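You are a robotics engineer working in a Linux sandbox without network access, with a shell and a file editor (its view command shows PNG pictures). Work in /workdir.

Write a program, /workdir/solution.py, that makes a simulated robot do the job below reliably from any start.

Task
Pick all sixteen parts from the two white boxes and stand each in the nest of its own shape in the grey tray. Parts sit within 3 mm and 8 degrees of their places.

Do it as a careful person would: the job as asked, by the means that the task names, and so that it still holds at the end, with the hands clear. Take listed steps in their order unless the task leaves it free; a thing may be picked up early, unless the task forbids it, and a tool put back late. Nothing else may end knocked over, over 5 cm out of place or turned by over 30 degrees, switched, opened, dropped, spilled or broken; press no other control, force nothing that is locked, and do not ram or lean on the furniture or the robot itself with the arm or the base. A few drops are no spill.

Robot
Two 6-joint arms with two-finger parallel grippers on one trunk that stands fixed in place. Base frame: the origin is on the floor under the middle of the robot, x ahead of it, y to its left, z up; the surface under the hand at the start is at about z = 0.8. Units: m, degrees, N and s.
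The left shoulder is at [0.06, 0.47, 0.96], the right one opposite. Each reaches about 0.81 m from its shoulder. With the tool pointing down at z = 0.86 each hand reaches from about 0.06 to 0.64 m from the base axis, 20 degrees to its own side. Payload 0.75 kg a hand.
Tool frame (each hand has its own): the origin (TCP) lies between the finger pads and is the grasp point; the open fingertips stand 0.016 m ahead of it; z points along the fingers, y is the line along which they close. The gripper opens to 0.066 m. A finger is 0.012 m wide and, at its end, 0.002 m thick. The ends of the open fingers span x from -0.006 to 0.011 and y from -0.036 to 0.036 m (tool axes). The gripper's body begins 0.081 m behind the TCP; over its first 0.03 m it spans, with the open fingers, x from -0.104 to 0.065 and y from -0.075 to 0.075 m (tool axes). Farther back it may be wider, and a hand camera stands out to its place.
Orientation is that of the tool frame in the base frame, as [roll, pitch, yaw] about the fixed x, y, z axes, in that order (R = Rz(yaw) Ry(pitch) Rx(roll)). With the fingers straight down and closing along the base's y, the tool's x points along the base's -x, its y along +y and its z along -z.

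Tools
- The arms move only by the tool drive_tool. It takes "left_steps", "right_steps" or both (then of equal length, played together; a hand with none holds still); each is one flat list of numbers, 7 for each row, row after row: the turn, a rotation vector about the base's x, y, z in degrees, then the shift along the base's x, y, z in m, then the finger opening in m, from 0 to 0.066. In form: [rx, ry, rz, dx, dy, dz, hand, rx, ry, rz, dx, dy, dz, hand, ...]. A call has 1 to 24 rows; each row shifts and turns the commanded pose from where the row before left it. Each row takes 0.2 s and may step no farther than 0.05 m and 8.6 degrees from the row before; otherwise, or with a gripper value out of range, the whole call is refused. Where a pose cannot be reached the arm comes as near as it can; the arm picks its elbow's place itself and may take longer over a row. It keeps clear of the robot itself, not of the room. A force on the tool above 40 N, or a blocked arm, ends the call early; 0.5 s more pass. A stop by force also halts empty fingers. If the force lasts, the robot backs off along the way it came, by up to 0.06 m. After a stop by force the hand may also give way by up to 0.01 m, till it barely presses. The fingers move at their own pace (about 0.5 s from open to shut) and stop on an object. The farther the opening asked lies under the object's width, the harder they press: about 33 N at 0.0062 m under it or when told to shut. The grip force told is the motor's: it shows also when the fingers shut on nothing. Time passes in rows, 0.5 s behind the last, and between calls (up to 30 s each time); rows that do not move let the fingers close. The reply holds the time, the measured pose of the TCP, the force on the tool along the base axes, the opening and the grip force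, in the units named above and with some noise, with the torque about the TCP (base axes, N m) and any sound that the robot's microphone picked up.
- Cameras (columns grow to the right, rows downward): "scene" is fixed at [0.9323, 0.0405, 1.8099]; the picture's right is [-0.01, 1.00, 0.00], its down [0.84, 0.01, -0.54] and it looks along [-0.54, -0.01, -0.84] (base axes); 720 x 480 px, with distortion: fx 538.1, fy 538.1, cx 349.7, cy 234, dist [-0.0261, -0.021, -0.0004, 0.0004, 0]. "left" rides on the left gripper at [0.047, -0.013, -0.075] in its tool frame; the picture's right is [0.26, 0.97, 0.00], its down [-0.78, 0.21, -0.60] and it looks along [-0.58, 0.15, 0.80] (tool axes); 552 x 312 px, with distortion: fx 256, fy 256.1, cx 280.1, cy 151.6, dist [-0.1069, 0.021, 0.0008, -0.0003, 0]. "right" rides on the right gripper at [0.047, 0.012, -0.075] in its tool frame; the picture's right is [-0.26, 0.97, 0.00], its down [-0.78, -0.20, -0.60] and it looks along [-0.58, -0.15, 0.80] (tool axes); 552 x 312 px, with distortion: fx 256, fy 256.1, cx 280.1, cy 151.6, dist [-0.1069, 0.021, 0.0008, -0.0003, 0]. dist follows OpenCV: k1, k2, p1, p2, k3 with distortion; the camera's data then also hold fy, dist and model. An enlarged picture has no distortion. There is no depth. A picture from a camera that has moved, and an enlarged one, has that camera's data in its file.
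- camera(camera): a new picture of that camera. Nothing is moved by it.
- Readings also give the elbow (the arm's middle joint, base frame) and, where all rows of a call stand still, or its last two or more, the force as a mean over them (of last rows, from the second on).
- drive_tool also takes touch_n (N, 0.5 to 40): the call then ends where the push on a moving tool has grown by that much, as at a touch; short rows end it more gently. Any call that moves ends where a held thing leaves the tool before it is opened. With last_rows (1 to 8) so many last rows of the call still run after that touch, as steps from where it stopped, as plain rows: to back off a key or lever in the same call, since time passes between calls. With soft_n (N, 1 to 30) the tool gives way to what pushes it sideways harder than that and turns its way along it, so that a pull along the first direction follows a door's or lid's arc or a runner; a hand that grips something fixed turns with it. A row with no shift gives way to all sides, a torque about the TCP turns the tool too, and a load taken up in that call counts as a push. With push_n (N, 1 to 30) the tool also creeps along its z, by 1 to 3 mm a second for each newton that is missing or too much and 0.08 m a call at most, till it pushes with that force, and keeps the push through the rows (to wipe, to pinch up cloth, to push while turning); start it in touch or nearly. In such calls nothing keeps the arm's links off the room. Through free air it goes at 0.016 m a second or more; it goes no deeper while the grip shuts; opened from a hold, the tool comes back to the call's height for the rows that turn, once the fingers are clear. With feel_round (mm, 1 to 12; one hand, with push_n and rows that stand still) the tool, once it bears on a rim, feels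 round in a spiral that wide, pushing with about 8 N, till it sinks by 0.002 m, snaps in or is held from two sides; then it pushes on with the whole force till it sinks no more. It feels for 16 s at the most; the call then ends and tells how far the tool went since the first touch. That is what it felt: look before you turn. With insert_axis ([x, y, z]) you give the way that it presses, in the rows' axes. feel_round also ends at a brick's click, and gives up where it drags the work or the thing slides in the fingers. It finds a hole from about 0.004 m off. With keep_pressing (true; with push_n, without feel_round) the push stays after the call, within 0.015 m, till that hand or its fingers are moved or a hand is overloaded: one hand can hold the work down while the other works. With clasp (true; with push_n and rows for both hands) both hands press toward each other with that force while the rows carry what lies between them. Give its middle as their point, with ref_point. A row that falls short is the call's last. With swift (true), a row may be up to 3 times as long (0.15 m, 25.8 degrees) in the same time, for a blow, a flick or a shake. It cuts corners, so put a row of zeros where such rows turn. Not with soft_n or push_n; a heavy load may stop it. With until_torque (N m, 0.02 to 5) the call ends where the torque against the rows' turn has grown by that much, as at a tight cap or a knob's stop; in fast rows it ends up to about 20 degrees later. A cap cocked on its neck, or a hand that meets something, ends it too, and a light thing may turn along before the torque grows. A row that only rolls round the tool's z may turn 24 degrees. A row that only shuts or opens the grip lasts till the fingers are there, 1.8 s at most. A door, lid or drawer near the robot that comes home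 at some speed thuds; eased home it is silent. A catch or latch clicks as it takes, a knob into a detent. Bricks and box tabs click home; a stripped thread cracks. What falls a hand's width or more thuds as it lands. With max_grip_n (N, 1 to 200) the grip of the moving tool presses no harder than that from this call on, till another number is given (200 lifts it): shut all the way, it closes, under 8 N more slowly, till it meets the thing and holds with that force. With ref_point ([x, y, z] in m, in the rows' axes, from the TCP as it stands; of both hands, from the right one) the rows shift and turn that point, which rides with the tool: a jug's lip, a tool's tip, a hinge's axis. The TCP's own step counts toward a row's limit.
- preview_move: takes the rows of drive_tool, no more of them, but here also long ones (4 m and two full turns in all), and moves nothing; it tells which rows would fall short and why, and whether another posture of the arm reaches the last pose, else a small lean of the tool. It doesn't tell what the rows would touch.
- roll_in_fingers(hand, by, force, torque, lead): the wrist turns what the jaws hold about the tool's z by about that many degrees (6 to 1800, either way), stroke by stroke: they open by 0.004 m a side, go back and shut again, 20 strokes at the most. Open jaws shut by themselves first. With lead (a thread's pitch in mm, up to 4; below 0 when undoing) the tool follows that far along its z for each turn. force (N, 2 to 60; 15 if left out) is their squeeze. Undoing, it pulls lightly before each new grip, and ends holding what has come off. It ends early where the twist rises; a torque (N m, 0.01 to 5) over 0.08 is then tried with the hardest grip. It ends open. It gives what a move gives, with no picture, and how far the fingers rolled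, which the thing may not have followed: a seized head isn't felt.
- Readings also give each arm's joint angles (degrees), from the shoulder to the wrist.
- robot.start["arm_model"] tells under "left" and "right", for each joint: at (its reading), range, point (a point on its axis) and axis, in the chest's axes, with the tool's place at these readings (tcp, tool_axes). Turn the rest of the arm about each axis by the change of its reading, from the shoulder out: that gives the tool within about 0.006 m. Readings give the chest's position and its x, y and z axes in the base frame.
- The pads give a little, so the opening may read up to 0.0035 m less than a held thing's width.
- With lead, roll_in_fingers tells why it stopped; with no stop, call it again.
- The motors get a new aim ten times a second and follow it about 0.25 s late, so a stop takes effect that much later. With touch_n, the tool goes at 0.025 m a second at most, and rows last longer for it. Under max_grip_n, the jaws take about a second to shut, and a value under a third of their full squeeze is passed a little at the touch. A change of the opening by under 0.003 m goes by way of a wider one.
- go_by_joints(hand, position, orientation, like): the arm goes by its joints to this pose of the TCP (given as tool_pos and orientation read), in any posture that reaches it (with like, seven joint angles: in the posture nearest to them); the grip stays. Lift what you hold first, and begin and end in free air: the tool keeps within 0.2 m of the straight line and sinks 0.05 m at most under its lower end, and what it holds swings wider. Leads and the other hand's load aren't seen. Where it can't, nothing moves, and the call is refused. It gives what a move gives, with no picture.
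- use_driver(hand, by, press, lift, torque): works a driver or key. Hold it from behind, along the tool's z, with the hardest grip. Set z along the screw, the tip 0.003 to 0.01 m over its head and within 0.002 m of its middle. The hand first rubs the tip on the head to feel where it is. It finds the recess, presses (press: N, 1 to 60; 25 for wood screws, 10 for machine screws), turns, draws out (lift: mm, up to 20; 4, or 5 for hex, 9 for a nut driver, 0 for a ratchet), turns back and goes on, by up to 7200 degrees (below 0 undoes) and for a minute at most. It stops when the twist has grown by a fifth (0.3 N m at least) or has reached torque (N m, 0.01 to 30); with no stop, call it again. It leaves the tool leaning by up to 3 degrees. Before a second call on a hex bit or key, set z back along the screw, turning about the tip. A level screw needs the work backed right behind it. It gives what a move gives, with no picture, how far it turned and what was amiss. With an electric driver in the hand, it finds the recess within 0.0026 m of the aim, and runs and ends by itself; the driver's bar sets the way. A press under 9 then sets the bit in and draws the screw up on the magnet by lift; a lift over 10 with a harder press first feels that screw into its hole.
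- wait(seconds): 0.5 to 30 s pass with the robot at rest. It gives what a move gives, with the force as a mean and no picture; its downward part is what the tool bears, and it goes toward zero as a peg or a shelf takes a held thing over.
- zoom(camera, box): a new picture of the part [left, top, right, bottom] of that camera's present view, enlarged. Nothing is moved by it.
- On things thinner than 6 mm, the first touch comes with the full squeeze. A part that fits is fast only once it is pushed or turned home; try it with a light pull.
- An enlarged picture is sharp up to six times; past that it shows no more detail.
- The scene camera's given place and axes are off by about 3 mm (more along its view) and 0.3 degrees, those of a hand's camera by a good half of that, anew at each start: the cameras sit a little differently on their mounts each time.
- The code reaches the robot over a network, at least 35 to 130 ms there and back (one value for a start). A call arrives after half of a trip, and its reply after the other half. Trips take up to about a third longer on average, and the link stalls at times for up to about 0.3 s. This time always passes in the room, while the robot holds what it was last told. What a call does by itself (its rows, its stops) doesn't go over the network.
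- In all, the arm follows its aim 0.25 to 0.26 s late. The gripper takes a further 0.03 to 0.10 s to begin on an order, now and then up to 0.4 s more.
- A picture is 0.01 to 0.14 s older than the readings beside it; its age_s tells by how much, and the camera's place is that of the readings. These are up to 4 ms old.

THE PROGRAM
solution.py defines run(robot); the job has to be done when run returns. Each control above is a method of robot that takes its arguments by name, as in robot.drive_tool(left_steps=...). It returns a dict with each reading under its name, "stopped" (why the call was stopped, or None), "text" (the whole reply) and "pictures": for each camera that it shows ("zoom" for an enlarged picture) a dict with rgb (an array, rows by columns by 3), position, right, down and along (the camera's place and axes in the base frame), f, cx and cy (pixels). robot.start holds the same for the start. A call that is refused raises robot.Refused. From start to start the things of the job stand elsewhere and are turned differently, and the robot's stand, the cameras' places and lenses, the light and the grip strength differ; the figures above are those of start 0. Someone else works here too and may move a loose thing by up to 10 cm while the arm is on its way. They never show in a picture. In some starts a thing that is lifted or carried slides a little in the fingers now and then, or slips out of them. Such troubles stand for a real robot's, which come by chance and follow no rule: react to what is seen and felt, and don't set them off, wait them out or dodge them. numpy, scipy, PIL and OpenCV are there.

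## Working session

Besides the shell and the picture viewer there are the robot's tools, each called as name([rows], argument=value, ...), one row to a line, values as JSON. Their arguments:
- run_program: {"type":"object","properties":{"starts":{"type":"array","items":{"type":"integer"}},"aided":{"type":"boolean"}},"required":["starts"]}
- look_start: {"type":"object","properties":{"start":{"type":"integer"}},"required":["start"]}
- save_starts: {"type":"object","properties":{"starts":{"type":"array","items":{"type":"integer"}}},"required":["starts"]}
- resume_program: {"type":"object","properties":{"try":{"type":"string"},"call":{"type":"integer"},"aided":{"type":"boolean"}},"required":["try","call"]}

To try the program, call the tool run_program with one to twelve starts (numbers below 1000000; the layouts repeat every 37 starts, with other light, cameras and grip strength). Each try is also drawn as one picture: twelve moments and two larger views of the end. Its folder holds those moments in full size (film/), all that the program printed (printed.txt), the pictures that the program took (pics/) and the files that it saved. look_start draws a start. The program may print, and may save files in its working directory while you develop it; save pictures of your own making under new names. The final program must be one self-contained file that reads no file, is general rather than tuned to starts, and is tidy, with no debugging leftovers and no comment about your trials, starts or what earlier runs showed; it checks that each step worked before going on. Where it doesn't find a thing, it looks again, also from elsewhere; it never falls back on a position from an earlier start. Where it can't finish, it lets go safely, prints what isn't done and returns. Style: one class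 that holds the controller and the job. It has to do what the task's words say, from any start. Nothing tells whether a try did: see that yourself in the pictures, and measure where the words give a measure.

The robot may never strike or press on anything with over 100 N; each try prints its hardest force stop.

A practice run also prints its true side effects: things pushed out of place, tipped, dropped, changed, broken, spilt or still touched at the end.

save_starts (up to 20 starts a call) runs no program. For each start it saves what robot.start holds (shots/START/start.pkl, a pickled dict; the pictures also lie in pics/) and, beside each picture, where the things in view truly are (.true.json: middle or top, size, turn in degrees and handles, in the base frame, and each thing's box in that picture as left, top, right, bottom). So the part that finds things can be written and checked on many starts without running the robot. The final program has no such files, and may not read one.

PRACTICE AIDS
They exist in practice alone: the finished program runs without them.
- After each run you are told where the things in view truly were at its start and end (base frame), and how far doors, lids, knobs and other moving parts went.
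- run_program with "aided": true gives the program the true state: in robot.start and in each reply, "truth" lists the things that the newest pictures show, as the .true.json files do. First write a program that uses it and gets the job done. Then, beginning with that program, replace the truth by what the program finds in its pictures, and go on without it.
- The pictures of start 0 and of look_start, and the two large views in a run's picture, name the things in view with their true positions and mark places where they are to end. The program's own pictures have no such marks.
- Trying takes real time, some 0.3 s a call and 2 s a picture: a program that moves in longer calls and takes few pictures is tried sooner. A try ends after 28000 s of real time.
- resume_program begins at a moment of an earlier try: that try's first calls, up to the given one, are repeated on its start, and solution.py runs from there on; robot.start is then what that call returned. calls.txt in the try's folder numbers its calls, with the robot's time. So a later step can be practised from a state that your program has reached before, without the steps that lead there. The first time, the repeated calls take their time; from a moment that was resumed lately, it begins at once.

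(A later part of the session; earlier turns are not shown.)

```bash
cd /workdir && wc -l src/*.py && cat src/a_geometry.py src/b_things.py
```

```text
  151 src/a_geometry.py
  189 src/b_things.py
  377 src/c_vision.py
  136 src/d_arm.py
  194 src/e_plan.py
  353 src/f_job.py
 1400 total
"""Stand sixteen parts in the nests of a tray with two soft-jointed arms.

The scene camera finds the bench, the tray and the parts by fitting their outlines to its pictures. Each arm
is calibrated against the tray with its hand camera, which then guides every grasp and every insertion.
Poses are 4 x 4 matrices; lengths are in metres unless a table says otherwise.
"""
from types import SimpleNamespace as Record

import cv2
import numpy as np
from scipy.spatial import ConvexHull
from scipy.spatial.transform import Rotation

MM = 0.001
DEG = np.pi / 180
X, Y, Z = np.eye(3)


# ---------------------------------------------------------------- poses and solids

def unit(v):
    return v / (np.linalg.norm(v, axis=-1, keepdims=True) + 1e-12)


def pose(rotation=np.eye(3), position=(0, 0, 0)):
    T = np.eye(4)
    T[:3, :3], T[:3, 3] = rotation, position
    return T


def shift(v):
    return pose(position=v)


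def turn(rotvec):
    return pose(cv2.Rodrigues(np.asarray(rotvec, float))[0])


def inverse(T):
    return pose(T[:3, :3].T, -T[:3, 3] @ T[:3, :3])


def apply(T, points):
    return points @ T[:3, :3].T + T[:3, 3]


def motion(twist, pivot):
    """The rigid motion that turns by twist[3:] about the pivot and shifts by twist[:3]."""
    return shift(pivot + twist[:3]) @ turn(twist[3:]) @ shift(-pivot)


def difference(A, B):
    """The shift and turn that take pose B to pose A."""
    return np.r_[A[:3, 3] - B[:3, 3], Rotation.from_matrix(A[:3, :3] @ B[:3, :3].T).as_rotvec()]


def tilt(T):
    """The angle between a part's axis and the vertical."""
    return np.arccos(min(1.0, abs(T[2, 2])))


def aligning(a, b):
    """The least turn that takes direction a to direction b."""
    axis = np.cross(a, b)
    return unit(axis) * np.arctan2(np.linalg.norm(axis), a @ b)


def grid(*axes):
    return np.stack(np.meshgrid(*axes, indexing="ij"), -1).reshape(-1, len(axes))


def arc(radius, angles):
    return radius * np.c_[np.cos(angles), np.sin(angles)]


def regular(radius, corners):
    return arc(radius, np.arange(corners) * 2 * np.pi / corners)


def rectangle(a, b):
    return np.array([[a, -b], [a, b], [-a, b], [-a, -b]]) / 2


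def at_height(outline, z):
    return np.c_[outline, np.full(len(outline), z)]


def side_normals(outline):
    return unit(np.roll(outline, -1, 0) - outline) @ [[0, -1], [1, 0]]


def grown(outline, by):
    after = side_normals(outline)
    before = np.roll(after, 1, 0)
    return outline + by * (after + before) / (1 + (after * before).sum(1))[:, None]


def along(a, b, step):
    """Evenly spread points inside the segment from a to b."""
    count = max(1, round(np.linalg.norm(b - a) / step))
    return a + np.outer((np.arange(count) + 0.5) / count, b - a)


def line_edges(segments, step):
    """Rows of (point, tangent) along the segments."""
    return np.array([(p, unit(b - a)) for a, b in segments for p in along(a, b, step)])


def ring(corners):
    return list(zip(corners, np.roll(corners, -1, 0)))


def solid(corners):
    """A convex body as its corners and its bounding planes."""
    return Record(corners=corners, planes=np.unique(ConvexHull(corners).equations.round(7), axis=0))


def block(low, high):
    return solid(grid(*zip(low, high)))


def rod(a, b, radius):
    section = apply(turn(aligning(Z, unit(b - a))), at_height(regular(radius * 1.08, 8), 0))
    return solid(np.vstack([a + section, b + section]))


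def placed(T, bodies):
    return [Record(corners=apply(T, body.corners), planes=body.planes @ inverse(T)) for body in bodies]


def distances(points, bodies, limit):
    """How far each point lies outside the nearest body, up to the limit."""
    result = np.full(len(points), limit)
    low, high = points.min(0) - limit, points.max(0) + limit
    for body in bodies:
        if (body.corners.max(0) > low).all() and (body.corners.min(0) < high).all():
            result = np.minimum(result, (body.planes[:, :3] @ points.T + body.planes[:, 3:]).max(0))
    return result


def hidden(points, eye, bodies, margin=0.0):
    """Which points have one of the bodies, swollen by the margin, between them and the eye."""
    result = np.zeros(len(points), bool)
    for body in bodies:
        start = (body.planes[:, :3] @ eye + body.planes[:, 3] - margin)[:, None]
        slope = body.planes[:, :3] @ (points - eye).T + 1e-12
        cut = -start / slope
        result |= np.where(slope < 0, cut, 0).max(0) < np.where(slope > 0, cut, 1).min(0, initial=1)
    return result


# ---------------------------------------------------------------- parts, tray and bench

BENCH_Z = 0.8
TRAY_SIZE = np.array([176, 344, 22]) * MM
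TRAY_Z = BENCH_Z + TRAY_SIZE[2]
NEST_DEPTH = 16 * MM
NEST_PLAY = 1.25 * MM
BOX_SIDE, BOX_HEIGHT, BOX_WALL = 208 * MM, 26 * MM, 4 * MM
CHAMFER = 1 * MM


def prism_edges(outline, height):
    """Rows of (point, tangent, normal of one face, normal of the other), and which of them are sharp."""
    sides = at_height(side_normals(outline), 0)
    rows, sharp = [], []

    def add(a, b, first, second, is_sharp=True):
        for point in along(a, b, 3 * MM):
            rows.append((point, unit(b - a), first, second))
            sharp.append(is_sharp)

    for end in (1, -1):
        outer = ring(at_height(outline, end * (height / 2 - CHAMFER)))
        inner = ring(at_height(grown(outline, -CHAMFER), end * height / 2))
        for side, wide, narrow in zip(sides, outer, inner):
            add(*wide, side, unit(side + end * Z))
            add(*narrow, unit(side + end * Z), end * Z)
    rise = (height / 2 - CHAMFER) * Z
    for corner, side, before in zip(at_height(outline, 0), sides, np.roll(sides, 1, 0)):
        add(corner - rise, corner + rise, side, before, side @ before < 0.9)
    return np.array(rows), np.array(sharp)


def prism(outline, height, turns, colour, pinches, mirror=X, pieces=(slice(None),)):
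    """A kind of part, given in mm. A pinch is (direction in degrees, middle, width, cost of using it)."""
    outline, height = np.array(outline) * MM, height * MM
    edges, sharp = prism_edges(outline, height)
    spins = [turn(Z * 2 * np.pi * i / turns) for i in range(turns)]
    bodies = [solid(np.vstack([at_height(outline[piece], z) for z in (-height / 2, height / 2)])) for piece in pieces]
    rim = np.vstack([outline, line_edges(ring(outline), 8 * MM)[:, 0]]) if len(outline) < 9 else outline[::2]
    return Record(outline=outline, height=height, turns=turns, colour=colour, pinches=pinches, edges=edges, sharp=sharp,
                  round=turns > 6, symmetries=np.array(spins + [s @ turn(unit(mirror) * np.pi) for s in spins]),
                  bodies=bodies, skin=np.vstack([at_height(rim, z) for z in np.linspace(-0.5, 0.5, 4) * height]))


KINDS = {
    "hex spacer": prism(regular(13, 6), 36, 6, "brass", [(30, (0, 0), 22.5, 0), (0, (0, 0), 26, 6)]),
    "round billet": prism(regular(15, 24), 38, 24, "steel", [(0, (0, 0), 30, 0)]),
    "guide pin": prism(regular(9, 24), 42, 24, "steel", [(0, (0, 0), 18, 0)]),
    "square block": prism(rectangle(26, 26), 40, 4, "wood", [(0, (0, 0), 26, 0)]),
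    "corner stop": prism(np.array([(0, 0), (30, 0), (30, 15), (15, 15), (15, 30), (0, 30)]) - 12.5, 36, 1, "green",
                         [(0, (2.5, -5), 30, 0), (90, (-5, 2.5), 30, 0), (135, (2.5, 2.5), 42.4, 9)],
                         mirror=X + Y, pieces=([0, 1, 2, 3], [0, 3, 4, 5])),
    "clamp wedge": prism([(13, -17), (13, 17), (-13, 7), (-13, -7)], 36, 1, "red",
                         [(0, (0, 0), 26, 0), (90, (4, 0), 31, 9)]),
    "feed cam": prism(arc(17, np.linspace(-1, 1, 17) * np.arccos(-8 / 17)), 36, 1, "blue",
                      [(0, (4.5, 0), 25, 0), (90, (0.5, 0), 34, 2)]),
    "pusher head": prism(rectangle(17, 36), 44, 2, "black", [(0, (0, 0), 16, 0), (90, (0, 0), 36, 0.5)]),
}

# Kind, place on the tray's top (mm) and turn (degrees).
NESTS = [(kind, shift((x * MM, y * MM, 0)) @ turn(Z * angle * DEG)) for kind, x, y, angle in (
    ("corner stop", -56, -140, -90), ("guide pin", -56, -84, 0), ("hex spacer", -56, -28, 90),
    ("pusher head", -56, 28, 0), ("clamp wedge", -57, 84, 0), ("round billet", -56, 140, 0),
    ("square block", 0, -112, 0), ("square block", 0, -56, 0), ("round billet", 0, 0, 0),
    ("guide pin", 0, 56, 0), ("hex spacer", 0, 112, 0),
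    ("feed cam", 56, -112, -90), ("corner stop", 56, -56, 180), ("hex spacer", 56, 0, 0),
    ("clamp wedge", 56, 55, 90), ("feed cam", 56, 112, 0))]
MOUTHS = [apply(T, at_height(grown(KINDS[kind].outline, NEST_PLAY), 0)) for kind, T in NESTS]
MOUTH_EDGES = [line_edges(ring(mouth), 3 * MM) for mouth in MOUTHS]
NEST_EDGES = np.vstack(MOUTH_EDGES)
TRAY_BODY = block(-TRAY_SIZE * (0.5, 0.5, 1), TRAY_SIZE * (0.5, 0.5, 0))


def box_bodies():
    half = BOX_SIDE / 2
    wall = block((half - BOX_WALL, -half, 0), (half, half, BOX_HEIGHT))
    return [placed(turn(Z * i * np.pi / 2), [wall])[0] for i in range(4)]


def bench_bodies():
    """The machine and the stock on the bench, measured from the bench's near right corner."""
    blocks = [((278, 200, 0), (343, 268, 6)), ((278, 202, 0), (336, 229, 42)),  # stop block on its plate
              ((405, 40, 0), (560, 280, 58)), ((295, -200, 0), (560, 30, 110)),  # press bed, magazine
              ((290, 458, 0), (432, 722, 42)), ((294, 730, 0), (424, 866, 22)),  # blanks, cork
              ((290, 880, 0), (400, 1135, 10)), ((560, 150, 0), (720, 900, 100))]  # coasters, valves
    rods = [(6, [(329, 252, 0), (329, 252, 138)]),  # stop cylinder
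            (12, [(318, 30, 29), (317, 163, 29)]),  # pusher cylinder
            (19, [(360, 169, 0), (360, 169, 170)]), (19, [(522, 303, 0), (522, 303, 170)]),  # press posts
            (15, [(346, 160, 160), (534, 312, 160)]), (16, [(439, 236, 170), (439, 236, 296)]),  # press beam, ram
            (42, [(439, 236, 110), (439, 236, 135)]), (25, [(297, -30, 0), (297, -30, 800)]),  # press plate, guard post
            (5, [(329, 252, 130), (331, 175, 130), (332, 144, 116), (345, 125, 92), (376, 127, 58), (390, 126, 10)]),
            (5, [(324, 45, 55), (330, 102, 56), (332, 130, 78), (332, 150, 118)]),  # blue hoses
            (5, [(435, 245, 277), (421, 302, 272), (419, 340, 259), (419, 361, 240), (420, 377, 205),
                 (420, 374, 110), (431, 378, 58), (463, 405, 12), (530, 460, 6)])]  # red hose
    return ([block(*np.array(corners) * MM) for corners in blocks]
            + [rod(np.array(a) * MM, np.array(b) * MM, radius * MM) for radius, path in rods for a, b in zip(path, path[1:])])


BENCH_SIZE = np.array([720, 1210]) * MM
BENCH_BODIES = bench_bodies()
BENCH_EDGES = line_edges(np.array([((0, 0, 0), (0, 1210, 0)), ((268, 0, 0), (268, 1210, 0))]) * MM, 16 * MM)
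BENCH_EDGES = np.vstack([BENCH_EDGES, line_edges(np.array([
    ((0, 0, 0), (268, 0, 0)), ((0, 1210, 0), (268, 1210, 0)), ((290, 458, 42), (432, 458, 42)),
    ((278, 268, 6), (343, 268, 6)), *ring(np.array([(278, 202, 42), (278, 229, 42), (336, 229, 42), (336, 202, 42)]))]) * MM, 6 * MM)])
BOX_BODIES = box_bodies()
BOX_EDGES = line_edges([side for width in (BOX_SIDE, BOX_SIDE - 2 * BOX_WALL)
                        for side in ring(at_height(rectangle(width, width), BOX_HEIGHT))], 10 * MM)


def furniture(cell):
    """Everything on the bench but the parts."""
    return (placed(cell.tray, [TRAY_BODY]) + placed(cell.bench, BENCH_BODIES)
            + [wall for box in cell.boxes for wall in placed(box, BOX_BODIES)])


def part_bodies(cell, but=None):
    """The loose and the seated parts as obstacles."""
    poses = [(part.shape, part.pose) for part in cell.parts if part is not but]
    poses += [(KINDS[NESTS[nest][0]], seat(cell.tray, nest)) for nest in cell.filled]
    return [body for shape, T in poses for body in placed(T, shape.bodies)]


def obstacles(cell, but=None):
    return furniture(cell) + part_bodies(cell, but)


def free_nests(cell, kind):
    return [nest for nest in range(len(NESTS)) if NESTS[nest][0] == kind and nest not in cell.filled]


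def missing_kinds(cell, parts):
    """The kinds with more empty nests than loose parts."""
    return [kind for kind in KINDS if len(free_nests(cell, kind)) > sum(part.kind == kind for part in parts)]


def on_bench(cell, points):
    local = apply(inverse(cell.bench), points)[..., :2]
    return ((local > -3 * MM) & (local < BENCH_SIZE + 3 * MM)).all(-1)


def floor_height(cell, point):
    """The height of the surface on which a part at this point would rest."""
    floors = [(cell.tray, TRAY_SIZE[:2] / 2, TRAY_Z), (cell.bench @ shift((0.31, 0.248, 0)), (0.033, 0.02), BENCH_Z + 6 * MM)]
    floors += [(box, BOX_SIDE / 2, BENCH_Z + BOX_WALL) for box in cell.boxes]
    return next((z for T, half, z in floors if (abs(apply(inverse(T), point)[:2]) < half).all()), BENCH_Z)


def lowest(shape, T):
    return apply(T, shape.skin)[:, 2].min()


def seat(tray, nest):
    """The pose of a part that sits in a nest."""
    kind, T = NESTS[nest]
    return tray @ T @ shift(Z * (KINDS[kind].height / 2 - NEST_DEPTH))


def nearest_twin(shape, T, like):
    """Of the poses in which a part looks as it does at T, the one nearest to another pose."""
    twins = T @ shape.symmetries
    twin = twins[(twins[:, :3, :3] * like[:3, :3]).sum((1, 2)).argmax()]
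    return twin @ turn(Z * (difference(like, twin)[3:] @ twin[:3, 2])) if shape.round else twin


def distinct(shape, rotations, apart):
    """The rotations, without those in which the part looks almost as it does in an earlier one."""
    kept, twins = [], np.zeros((0, 9))
    for T in rotations:
        if (twins @ T[:3, :3].ravel()).max(initial=-1) < 1 + 2 * np.cos(apart):
            kept.append(T)
            twins = np.vstack([twins, (T @ shape.symmetries)[:, :3, :3].reshape(-1, 9)])
    return kept


def attitudes(shape, manner, step):
    """The rotations in which a part stands, lies, leans or rests anyhow, a step apart."""
    ways = np.arange(0, 360, 45) * DEG
    if manner == "standing":
        rests = [np.eye(4)]
    elif manner == "lying":
        faces = at_height(ConvexHull(shape.outline).equations[:, :2], 0)
        rests = [turn(aligning(face, -Z)) for face in (faces if len(faces) < 9 else (X, -X))]
    else:
        leans = (20,) if manner == "leaning" else (42, 65, 88)
        rests = [turn(way * lean * DEG) for lean in leans for way in at_height(arc(1, ways), 0)]
    return distinct(shape, [turn(Z * yaw) @ rest for rest in rests for yaw in np.arange(0, 2 * np.pi - 0.01, step)], 0.8 * step)
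```

```bash
cd /workdir && cat src/c_vision.py
```

```text
# ---------------------------------------------------------------- pictures

DIRECTIONS = 12
RANGE = 12
SEED_STEP = 30 * MM
LEVEL = np.array([0.02, 0.02, 1e-5, 1e-5, 1e-5, 0.3])
LOOSE = np.array([0.02, 0.02, 1e-5, 0.3, 0.3, 0.3])
UNBOUND = np.array([0.02, 0.02, 0.02, 0.3, 0.3, 0.3])


def camera_pose(picture):
    axes = np.stack([picture["right"], picture["down"], picture["along"]], 1)
    return pose(Rotation.from_matrix(axes).as_matrix(), picture["position"])


def make_view(picture, camera, grey=np.ones(3)):
    """A picture with its camera's pose; grey is the tray's tint as that camera shows it."""
    rgb = picture["rgb"].astype(np.float32)
    return Record(camera=camera, f=np.array([picture["f"], picture.get("fy", picture["f"])]),
                  centre=np.array([picture["cx"], picture["cy"]]), dist=picture.get("dist"), rgb=rgb,
                  size=np.array(rgb.shape[1::-1]), soft=cv2.GaussianBlur(np.sqrt(rgb + 8), (0, 0), 0.8),
                  grey=grey, maps={})


def project(view, points):
    local = apply(inverse(view.camera), points)
    xy = local[..., :2] / np.maximum(local[..., 2:], 1e-3)
    if view.dist is not None:
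        k1, k2, p1, p2, k3 = view.dist
        xy = np.clip(xy, -3, 3)
        r = np.minimum((xy * xy).sum(-1, keepdims=True), 3)
        xy = xy * (1 + r * (k1 + r * (k2 + r * k3)) + 2 * (xy @ [p2, p1])[..., None]) + r * [p2, p1]
    return xy * view.f + view.centre


def in_picture(view, pixels, border=3):
    return ((pixels >= border) & (pixels < view.size - 1 - border)).all(-1)


def pixel_size(view, point):
    return max(apply(inverse(view.camera), point)[2], 0.02) / view.f[0]


def sample(image, pixels):
    """Interpolate an image at a two-dimensional array of pixel positions."""
    return cv2.remap(image, pixels.astype(np.float32), None, cv2.INTER_LINEAR, borderMode=cv2.BORDER_REPLICATE)


def ramp(value, zero, one):
    return np.clip((value - zero) / (one - zero), 0, 1)


def edge_maps(view):
    """The grain of a view and, for each direction, each pixel's distance to an edge with that normal."""
    if "edges" not in view.maps:
        smooth = cv2.GaussianBlur(view.soft, (0, 0), 0.6)
        bands = np.dstack([smooth.mean(2), (smooth[..., 0] - smooth[..., 2]) / 2, (smooth[..., 0] - smooth[..., 1]) / 2])
        gx, gy = (cv2.Sobel(bands, cv2.CV_32F, *order, scale=1 / 8) for order in ((1, 0), (0, 1)))
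        best = np.hypot(gx, gy).argmax(2)[..., None]
        gx, gy = (np.take_along_axis(g, best, 2)[..., 0] for g in (gx, gy))
        strength = np.hypot(gx, gy)
        grain = max(float(np.percentile(strength[strength > 1e-3], 30)), 0.015)
        thin = cv2.Canny(*((g * 1000).astype(np.int16) for g in (gx, gy)), 2000 * grain, 3500 * grain, L2gradient=True) > 0
        direction = np.arctan2(gy, gx) * DIRECTIONS / np.pi
        maps = []
        for i in range(DIRECTIONS):
            match = thin & (abs((direction - i + DIRECTIONS / 2) % DIRECTIONS - DIRECTIONS / 2) < 1.3)
            maps.append(np.minimum(cv2.distanceTransform((~match).astype(np.uint8), cv2.DIST_L2, 3), RANGE))
        view.maps["edges"] = grain, np.array(maps)
    return view.maps["edges"]


def colour_map(view, colour):
    """How well each pixel suits a colour, from 0 to 1."""
    if colour not in view.maps:
        rgb = cv2.GaussianBlur(view.rgb, (0, 0), 1.0) / view.grey + 6
        red, blue = np.log(rgb[..., 0] / rgb[..., 1]), np.log(rgb[..., 2] / rgb[..., 1])
        light = rgb.max(2) / np.percentile(rgb[::4, ::4, 1], 80)
        view.maps[colour] = {
            "red": lambda: ramp(red, 0.3, 0.6) * ramp(red + 2 * blue, -0.2, 0.1),
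            "green": lambda: ramp(-red, 0.1, 0.3) * ramp(-blue, 0.05, 0.2),
            "blue": lambda: ramp(blue - red, 0.25, 0.55) * ramp(blue, 0.1, 0.25),
            "brass": lambda: np.maximum(ramp(red - blue, 0.15, 0.35) * ramp(-blue, 0.08, 0.2) * ramp(red, 0.7, 0.5),
                                        0.5 * ramp(view.rgb[..., 0], 235, 250)),
            "wood": lambda: ramp(red - blue, 0.36, 0.56) * ramp(-blue, 0.18, 0.32) * ramp(red, 0.7, 0.5),
            "black": lambda: ramp(light, 0.75, 0.5) * ramp(np.hypot(red, blue), 0.35, 0.2),
            "steel": lambda: ramp(light, 0.1, 0.25) * ramp(np.hypot(red, blue), 0.6, 0.4),
        }[colour]().astype(np.float32)
    return view.maps[colour]


def image_edges(view, T, edges):
    """World points, pixels and picture normals of model edges at a pose."""
    points = apply(T, edges[:, 0])
    pixels = project(view, points)
    tangents = project(view, apply(T, edges[:, 0] + 1e-4 * edges[:, 1])) - pixels
    return points, pixels, unit(tangents) @ [[0, 1], [-1, 0]]


def nearest_edges(view, pixels, normals, reach, signed):
    """The offset along each normal to the likeliest edge, and how far it can be trusted."""
    steps = np.arange(-reach - 1.25, reach + 1.3, 0.25)
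    profile = sample(view.soft, pixels[:, None] + normals[:, None] * steps[:, None])
    if signed:
        profile = profile * (profile / profile.max(1, keepdims=True)) ** 3 / 4
    slope = (profile[:, 6:] - profile[:, :-6]) / 1.5
    slope = slope.mean(2) if signed else np.sqrt((slope ** 2).mean(2))
    slope, steps = slope / edge_maps(view)[0], steps[4:-4]
    before, middle, after = slope[:, :-2], slope[:, 1:-1], slope[:, 2:]
    peaks = np.where((middle >= before) & (middle > after) & (middle > 1.5), middle, 0)
    pick = np.arange(len(pixels)), (np.sqrt(peaks) * np.exp(-(steps / reach) ** 2)).argmax(1)
    bend = np.minimum((before + after - 2 * middle)[pick], -1e-6)
    offsets = steps[pick[1]] + 0.25 * np.clip((before - after)[pick] / (2 * bend), -0.5, 0.5)
    return offsets, ramp(peaks[pick], 1.5, 6) * in_picture(view, pixels)


def fit(view, edges_at, T, spread, reaches, prior=None, pivot=None, signed=False):
    """Move a pose until the model's edges lie on the picture's.

    spread holds the expected shift and turn (about the pivot) from the prior pose; reaches holds the search
    distance in pixels for each round. Signed edges are dark on their left and light on their right.
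    """
    prior = T if prior is None else prior
    anchor = shift(apply(inverse(T), T[:3, 3] if pivot is None else pivot))
    stiffness = np.diag(1 / np.square(spread))
    for reach in reaches:
        edges = edges_at(T)
        if len(edges) < 6:
            break
        points, pixels, normals = image_edges(view, T, edges)
        offsets, trust = nearest_edges(view, pixels, normals, reach, signed)
        centre = (T @ anchor)[:3, 3]
        pull = np.stack([((project(view, points + 1e-5 * axis) - pixels) * normals).sum(1) / 1e-5 for axis in (X, Y, Z)], 1)
        jacobian = np.hstack([pull, np.cross(points - centre, pull)])
        back = stiffness @ difference(prior @ anchor, T @ anchor)
        step = np.zeros(6)
        for scale in (0.8, 0.5, 0.35, 0.35):
            weights = trust / (1 + ((offsets - jacobian @ step) / (scale * reach)) ** 2) ** 2
            step = np.linalg.solve(jacobian.T * weights @ jacobian + stiffness, jacobian.T * weights @ offsets + back)
        T = motion(step, centre) @ T
    return T


def gather(view, image, pixels, moves, layers=0):
    """An image's values at the pixels, for each of a number of moves of them all."""
    pixels, moves = np.rint(np.clip(pixels, -9999, 9999)).astype(np.int32), np.rint(moves).astype(np.int32)
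    width, height = view.size
    columns = np.clip(pixels[..., 0] + moves[:, :1], 0, width - 1)
    rows = np.clip(pixels[..., 1] + moves[:, 1:], 0, height - 1)
    return image.ravel()[(rows + layers * height) * width + columns]


def edge_support(view, pixels, normals, moves, tolerance, weights=None):
    """The share of model edges that lie near picture edges of their direction, for each move."""
    layers = np.rint(np.arctan2(normals[:, 1], normals[:, 0]) * DIRECTIONS / np.pi).astype(np.int32) % DIRECTIONS
    gaps = gather(view, edge_maps(view)[1], pixels, moves, layers)
    return np.average(np.maximum(1 - (gaps / np.float32(tolerance)) ** 2, 0), 1, weights)


def visible_edges(view, shape, T, screens=()):
    """A part's edges that the camera can see, and which of them belong to its silhouette."""
    eye = apply(inverse(T), view.camera[:3, 3])
    first, second = (((eye - shape.edges[:, 0]) * shape.edges[:, i]).sum(1) > 0 for i in (2, 3))
    seen = np.flatnonzero((first != second) | (first & shape.sharp))
    if len(shape.bodies) > 1:
        seen = seen[~hidden(shape.edges[seen, 0], eye, shape.bodies, -1.05 * CHAMFER)]
    if screens:
        seen = seen[~hidden(apply(T, shape.edges[seen, 0]), view.camera[:3, 3], screens)]
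    return shape.edges[seen], (first != second)[seen]


def part_scores(view, shape, T, moves, tolerance, screens=()):
    """How well a part at a pose suits the picture (0 to 1), and how much of it it explains, for each move in pixels."""
    edges, silhouette = visible_edges(view, shape, T)
    points, pixels, normals = image_edges(view, T, edges)
    shown = in_picture(view, pixels) & ~hidden(points, view.camera[:3, 3], screens)
    scores = np.zeros(len(moves))
    if (silhouette & shown).sum() < 10:
        return scores, scores
    stride = 1 if len(moves) == 1 else 2
    outline, middle = pixels[silhouette & shown][::2 * stride], project(view, T[:3, 3])
    colours = colour_map(view, shape.colour)
    inside = gather(view, colours, middle + 0.8 * (outline - middle), moves).mean(1)
    live, used = inside > 0.25, np.flatnonzero(shown)[::stride]
    if not live.any():
        return scores, scores
    spots = pixels[used] @ [1, 1j] * pixel_size(view, T[:3, 3])
    weights = (0.5 + 0.5 * silhouette[used]) / np.maximum(1 - abs(spots - spots[:, None]) / (3 * MM * stride), 0).sum(1)
    scores[live] = edge_support(view, pixels[used], normals[used], moves[live], tolerance, weights)
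    if shape.colour not in ("steel", "brass"):
        outside = gather(view, colours, middle + 1.25 * (outline - middle), moves[live]).mean(1)
        scores[live] = 0.75 * scores[live] + 0.25 * ramp(inside[live] - outside, 0, 0.7)
    scores *= ramp(inside, 0.1, 0.55) * ramp(shown.mean(), -0.3, 0.55)
    return scores, np.maximum(scores - 0.35, 0) * weights.sum()


def match_part(view, shape, guesses, window, spread, screens=(), keep=3, prior=None, pivot=None):
    """Search round each guessed pose and refine the best few: gives the fit that explains most."""
    trials = []
    for T in guesses:
        size = pixel_size(view, T[:3, 3])
        step = max(2, round(1.2 * MM / size))
        line = np.arange(-round(window / size / step), round(window / size / step) + 1) * step
        moves = grid(line, line)
        _, evidence = part_scores(view, shape, T, moves, 1.6 * step, screens)
        trials.append((evidence.max(), T, moves[evidence.argmax()], step))
    best = Record(score=0, evidence=0, pose=guesses[0])
    for evidence, guess, move, step in sorted(trials, key=lambda trial: -trial[0])[:keep]:
        if evidence == 0:
            break
        across = view.camera[:3, :2].T * MM
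        rates = project(view, guess[:3, 3] + across) - project(view, guess[:3, 3])
        T = shift(move @ np.linalg.inv(rates) @ across) @ guess
        T = fit(view, lambda P: visible_edges(view, shape, P, screens)[0], T, spread,
                (2 * step, 1.5 * step, 1.5 * step, 2.5, 2, 2), prior, pivot)
        (score,), (evidence,) = part_scores(view, shape, T, np.zeros((1, 2)), max(2.2, 0.7 * step), screens)
        if evidence > best.evidence:
            best = Record(score=score, evidence=evidence, pose=T)
    return best


def top_view(view, image, low, high, z, step):
    """An image of a view redrawn as seen from above at height z; rows run along x."""
    xs, ys = np.arange(low[0], high[0], step), np.arange(low[1], high[1], step)
    return sample(image, project(view, grid(xs, ys, [z])).reshape(len(xs), len(ys), 2))


def spot_tray(view):
    """The tray's rough pose, from its pattern of nests."""
    low, high, step, half = np.array([0.0, -0.6]), np.array([0.95, 0.6]), 2.5 * MM, 80
    light = top_view(view, np.log(view.rgb.mean(2) + 8), low, high, TRAY_Z, step)
    marks = np.minimum(abs(light - cv2.medianBlur((light * 40).astype(np.uint8), 25) / np.float32(40)), 0.4)
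    best = (-1, None)
    for angle in np.arange(0, 360, 3) * DEG:
        pattern, plate = np.zeros((2, 2 * half + 1, 2 * half + 1), np.float32)
        for image, outlines in ((pattern, MOUTHS), (plate, [at_height(rectangle(*TRAY_SIZE[:2] - 12 * MM), 0)])):
            corners = [np.rint(16 * (apply(turn(Z * angle), o)[:, 1::-1] / step + half)).astype(np.int32) for o in outlines]
            cv2.fillPoly(image, corners, 1, shift=4)
        kernel = pattern / pattern.sum() - (plate - pattern) / (plate - pattern).sum()
        _, score, _, (column, row) = cv2.minMaxLoc(cv2.matchTemplate(marks, kernel, cv2.TM_CCORR))
        if score > best[0]:
            best = score, shift(np.r_[low + (np.array([row, column]) + half) * step, TRAY_Z]) @ turn(Z * angle)
    return best[1]


def spot_outline(view, edges, guess, reach, angles=(0,)):
    """Slide a level outline over the bench round a guess, to where it matches best."""
    size = pixel_size(view, guess[:3, 3])
    line = np.arange(-reach, reach + size, 1.5 * size)
    offsets = grid(line, line, [0])
    best = (-1, guess)
    for angle in angles:
        T = guess @ turn(Z * angle)
        points, _, normals = image_edges(view, T, edges)
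        pixels = project(view, points + offsets[:, None])
        scores = edge_support(view, pixels, normals, np.zeros((1, 2)), 2.0)
        if scores.max() > best[0]:
            best = scores.max(), shift(offsets[scores.argmax()]) @ T
    return fit(view, lambda _: edges, best[1], LEVEL, (3, 2, 2))


def nest_edges(view, tray, screens):
    """The edges of the nests that show in a view."""
    points = apply(tray, NEST_EDGES[:, 0])
    shown = np.flatnonzero(in_picture(view, project(view, points)))
    return NEST_EDGES[shown[~hidden(points[shown], view.camera[:3, 3], screens, 1.5 * MM)]]


def tray_support(view, tray, screens):
    """How many points on the nests' edges should show, and the share of them that do."""
    edges = nest_edges(view, tray, screens)
    return len(edges), edge_support(view, *image_edges(view, tray, edges)[1:], np.zeros((1, 2)), 2.5)[0] if len(edges) else 0


def search_tray(view, guess, screens, window):
    """The tray's pose in a view whose camera may be some degrees off, or None."""
    edges = nest_edges(view, guess, screens)
    if len(edges) < 60:
        return None
    pivot = apply(guess, edges[:, 0]).mean(0)
    line = np.arange(-window, window + 1, 4)
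    moves, trials = grid(line, line), []
    for yaw, lift in grid(np.array([-6, -3, 0, 3, 6]) * DEG, np.array([-20, -10, 0, 10, 20]) * MM):
        T = motion(np.r_[Z * lift, Z * yaw], pivot) @ guess
        scores = edge_support(view, *image_edges(view, T, edges[::2])[1:], moves, 7)
        rates = project(view, pivot + MM * np.array([X, Y])) - project(view, pivot)
        trials.append((scores.max(), shift(np.r_[moves[scores.argmax()] @ np.linalg.inv(rates) * MM, 0]) @ T))
    fits = [fit(view, lambda P: nest_edges(view, P, screens), T, UNBOUND, (12, 9, 6, 4, 3, 2.5, 2.5), pivot=pivot, signed=True)
            for _, T in sorted(trials, key=lambda trial: -trial[0])[:5]]
    best = max(fits, key=lambda T: tray_support(view, T, screens)[1])
    count, support = tray_support(view, best, screens)
    return best if count >= 60 and support > 0.6 else None


def tray_tint(view, tray, screens):
    points = apply(tray, grid([-0.028, 0.028], np.linspace(-0.15, 0.15, 60), [0]))
    pixels = project(view, points[~hidden(points, view.camera[:3, 3], screens, 2 * MM)])
    tint = np.median(sample(view.rgb, pixels[in_picture(view, pixels)][None])[0], 0)
    return tint / tint.mean()


def grounded(cell, view, shape, T):
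    """Slide a part along the line of sight until it rests on the surface under it."""
    ray = T[:3, 3] - view.camera[:3, 3]
    for z in (TRAY_Z, BENCH_Z + 6 * MM, BENCH_Z + BOX_WALL, BENCH_Z):
        moved = shift(ray * (z - lowest(shape, T)) / ray[2]) @ T
        if floor_height(cell, moved[:3, 3]) > z - 0.5 * MM:
            break
    return moved


def settle_part(view, shape, T, screens):
    """Fit a part freely and level: gives the level fit, unless the free one is clearly better."""
    free = match_part(view, shape, [T], 0, LOOSE, screens)
    if tilt(free.pose) > 25 * DEG:
        return free
    upright = motion(np.r_[0, 0, 0, aligning(free.pose[:3, 2] * np.sign(free.pose[2, 2]), Z)], free.pose[:3, 3]) @ free.pose
    level = match_part(view, shape, [T if tilt(T) < DEG else upright], 0, LEVEL, screens)
    return level if tilt(free.pose) < 6 * DEG or level.evidence > 0.87 * free.evidence else free


def spot_parts(cell, view, kind, rotations, bodies):
    """Sightings of one kind of part near the view's seed points; the bodies may hide some of it."""
    shape = KINDS[kind]
    seeds = view.seeds[distances(view.seeds, bodies, MM) > -5 * MM]
    if not len(seeds):
        return []
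    blur = 7 * MM / pixel_size(view, seeds.mean(0))
    tinted = sample(cv2.GaussianBlur(colour_map(view, shape.colour), (0, 0), blur), project(view, seeds)[None])[0] > 0.1
    found = []
    for seed in seeds[tinted]:
        screens = [body for body in bodies if hidden(seed[None], view.camera[:3, 3], [body], 45 * MM)[0]]
        guesses = [grounded(cell, view, shape, shift(seed) @ rotations[0]) @ inverse(rotations[0]) @ R for R in rotations]
        match = match_part(view, shape, guesses, 0.6 * SEED_STEP, LEVEL if tilt(rotations[0]) < DEG else LOOSE, screens)
        if match.score > 0.4:
            match = settle_part(view, shape, grounded(cell, view, shape, match.pose), screens)
            T = grounded(cell, view, shape, match.pose)
            if distances(apply(T, shape.skin * 0.6), bodies, MM).min() > 0 and on_bench(cell, T[:3, 3]):
                found.append(Record(kind=kind, shape=shape, pose=T, score=match.score, evidence=match.evidence))
    return found


def likeliest(cell, sightings, least):
    """The best sightings that do not overlap, as many of each kind as there are empty nests."""
    def near(part, others, reach):
        return [other for other in others if np.linalg.norm((part.pose - other.pose)[:3, 3]) < reach]

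    parts, sightings = [], [part for part in sightings if part.score > least]
    for part in sorted(sightings, key=lambda part: -part.score):
        doubts = sum(other.kind == part.kind for other in near(part, cell.phantoms, 8 * MM))
        outdone = any(other.kind == part.kind and other.evidence > part.evidence for other in near(part, sightings, 18 * MM))
        if doubts < 2 and not outdone and part.kind in missing_kinds(cell, parts) and not near(part, parts, 18 * MM):
            parts.append(part)
    return parts


def find_parts(cell, views):
    """The loose parts that the views show. Parts that are not found standing are sought in other attitudes."""
    sightings = []
    for manner, step in (("standing", 15), ("lying", 15), ("leaning", 20), ("anyhow", 25)):
        cell.parts = likeliest(cell, sightings, 0.72)
        for kind in missing_kinds(cell, cell.parts):
            rotations, bodies = attitudes(KINDS[kind], manner, step * DEG), obstacles(cell)
            sightings += [part for view in views for part in spot_parts(cell, view, kind, rotations, bodies)]
    return likeliest(cell, sightings, 0.58)


def is_seated(view, tray, nest, screens):
    """Whether the picture shows a nest's part standing in it."""
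    shape, place = KINDS[NESTS[nest][0]], seat(tray, nest)
    match = match_part(view, shape, [place], 2 * MM, LEVEL, screens + placed(tray, [TRAY_BODY]))
    points, pixels, normals = image_edges(view, tray, MOUTH_EDGES[nest])
    covered = hidden(points, view.camera[:3, 3], placed(place, shape.bodies), -2 * MM)
    empty = edge_support(view, pixels[covered], normals[covered], np.zeros((1, 2)), 2.0)[0] if covered.sum() > 3 else 0
    return match.score > 0.5 and empty < 0.6 and np.linalg.norm((match.pose - place)[:3, 3]) < 3.5 * MM
```

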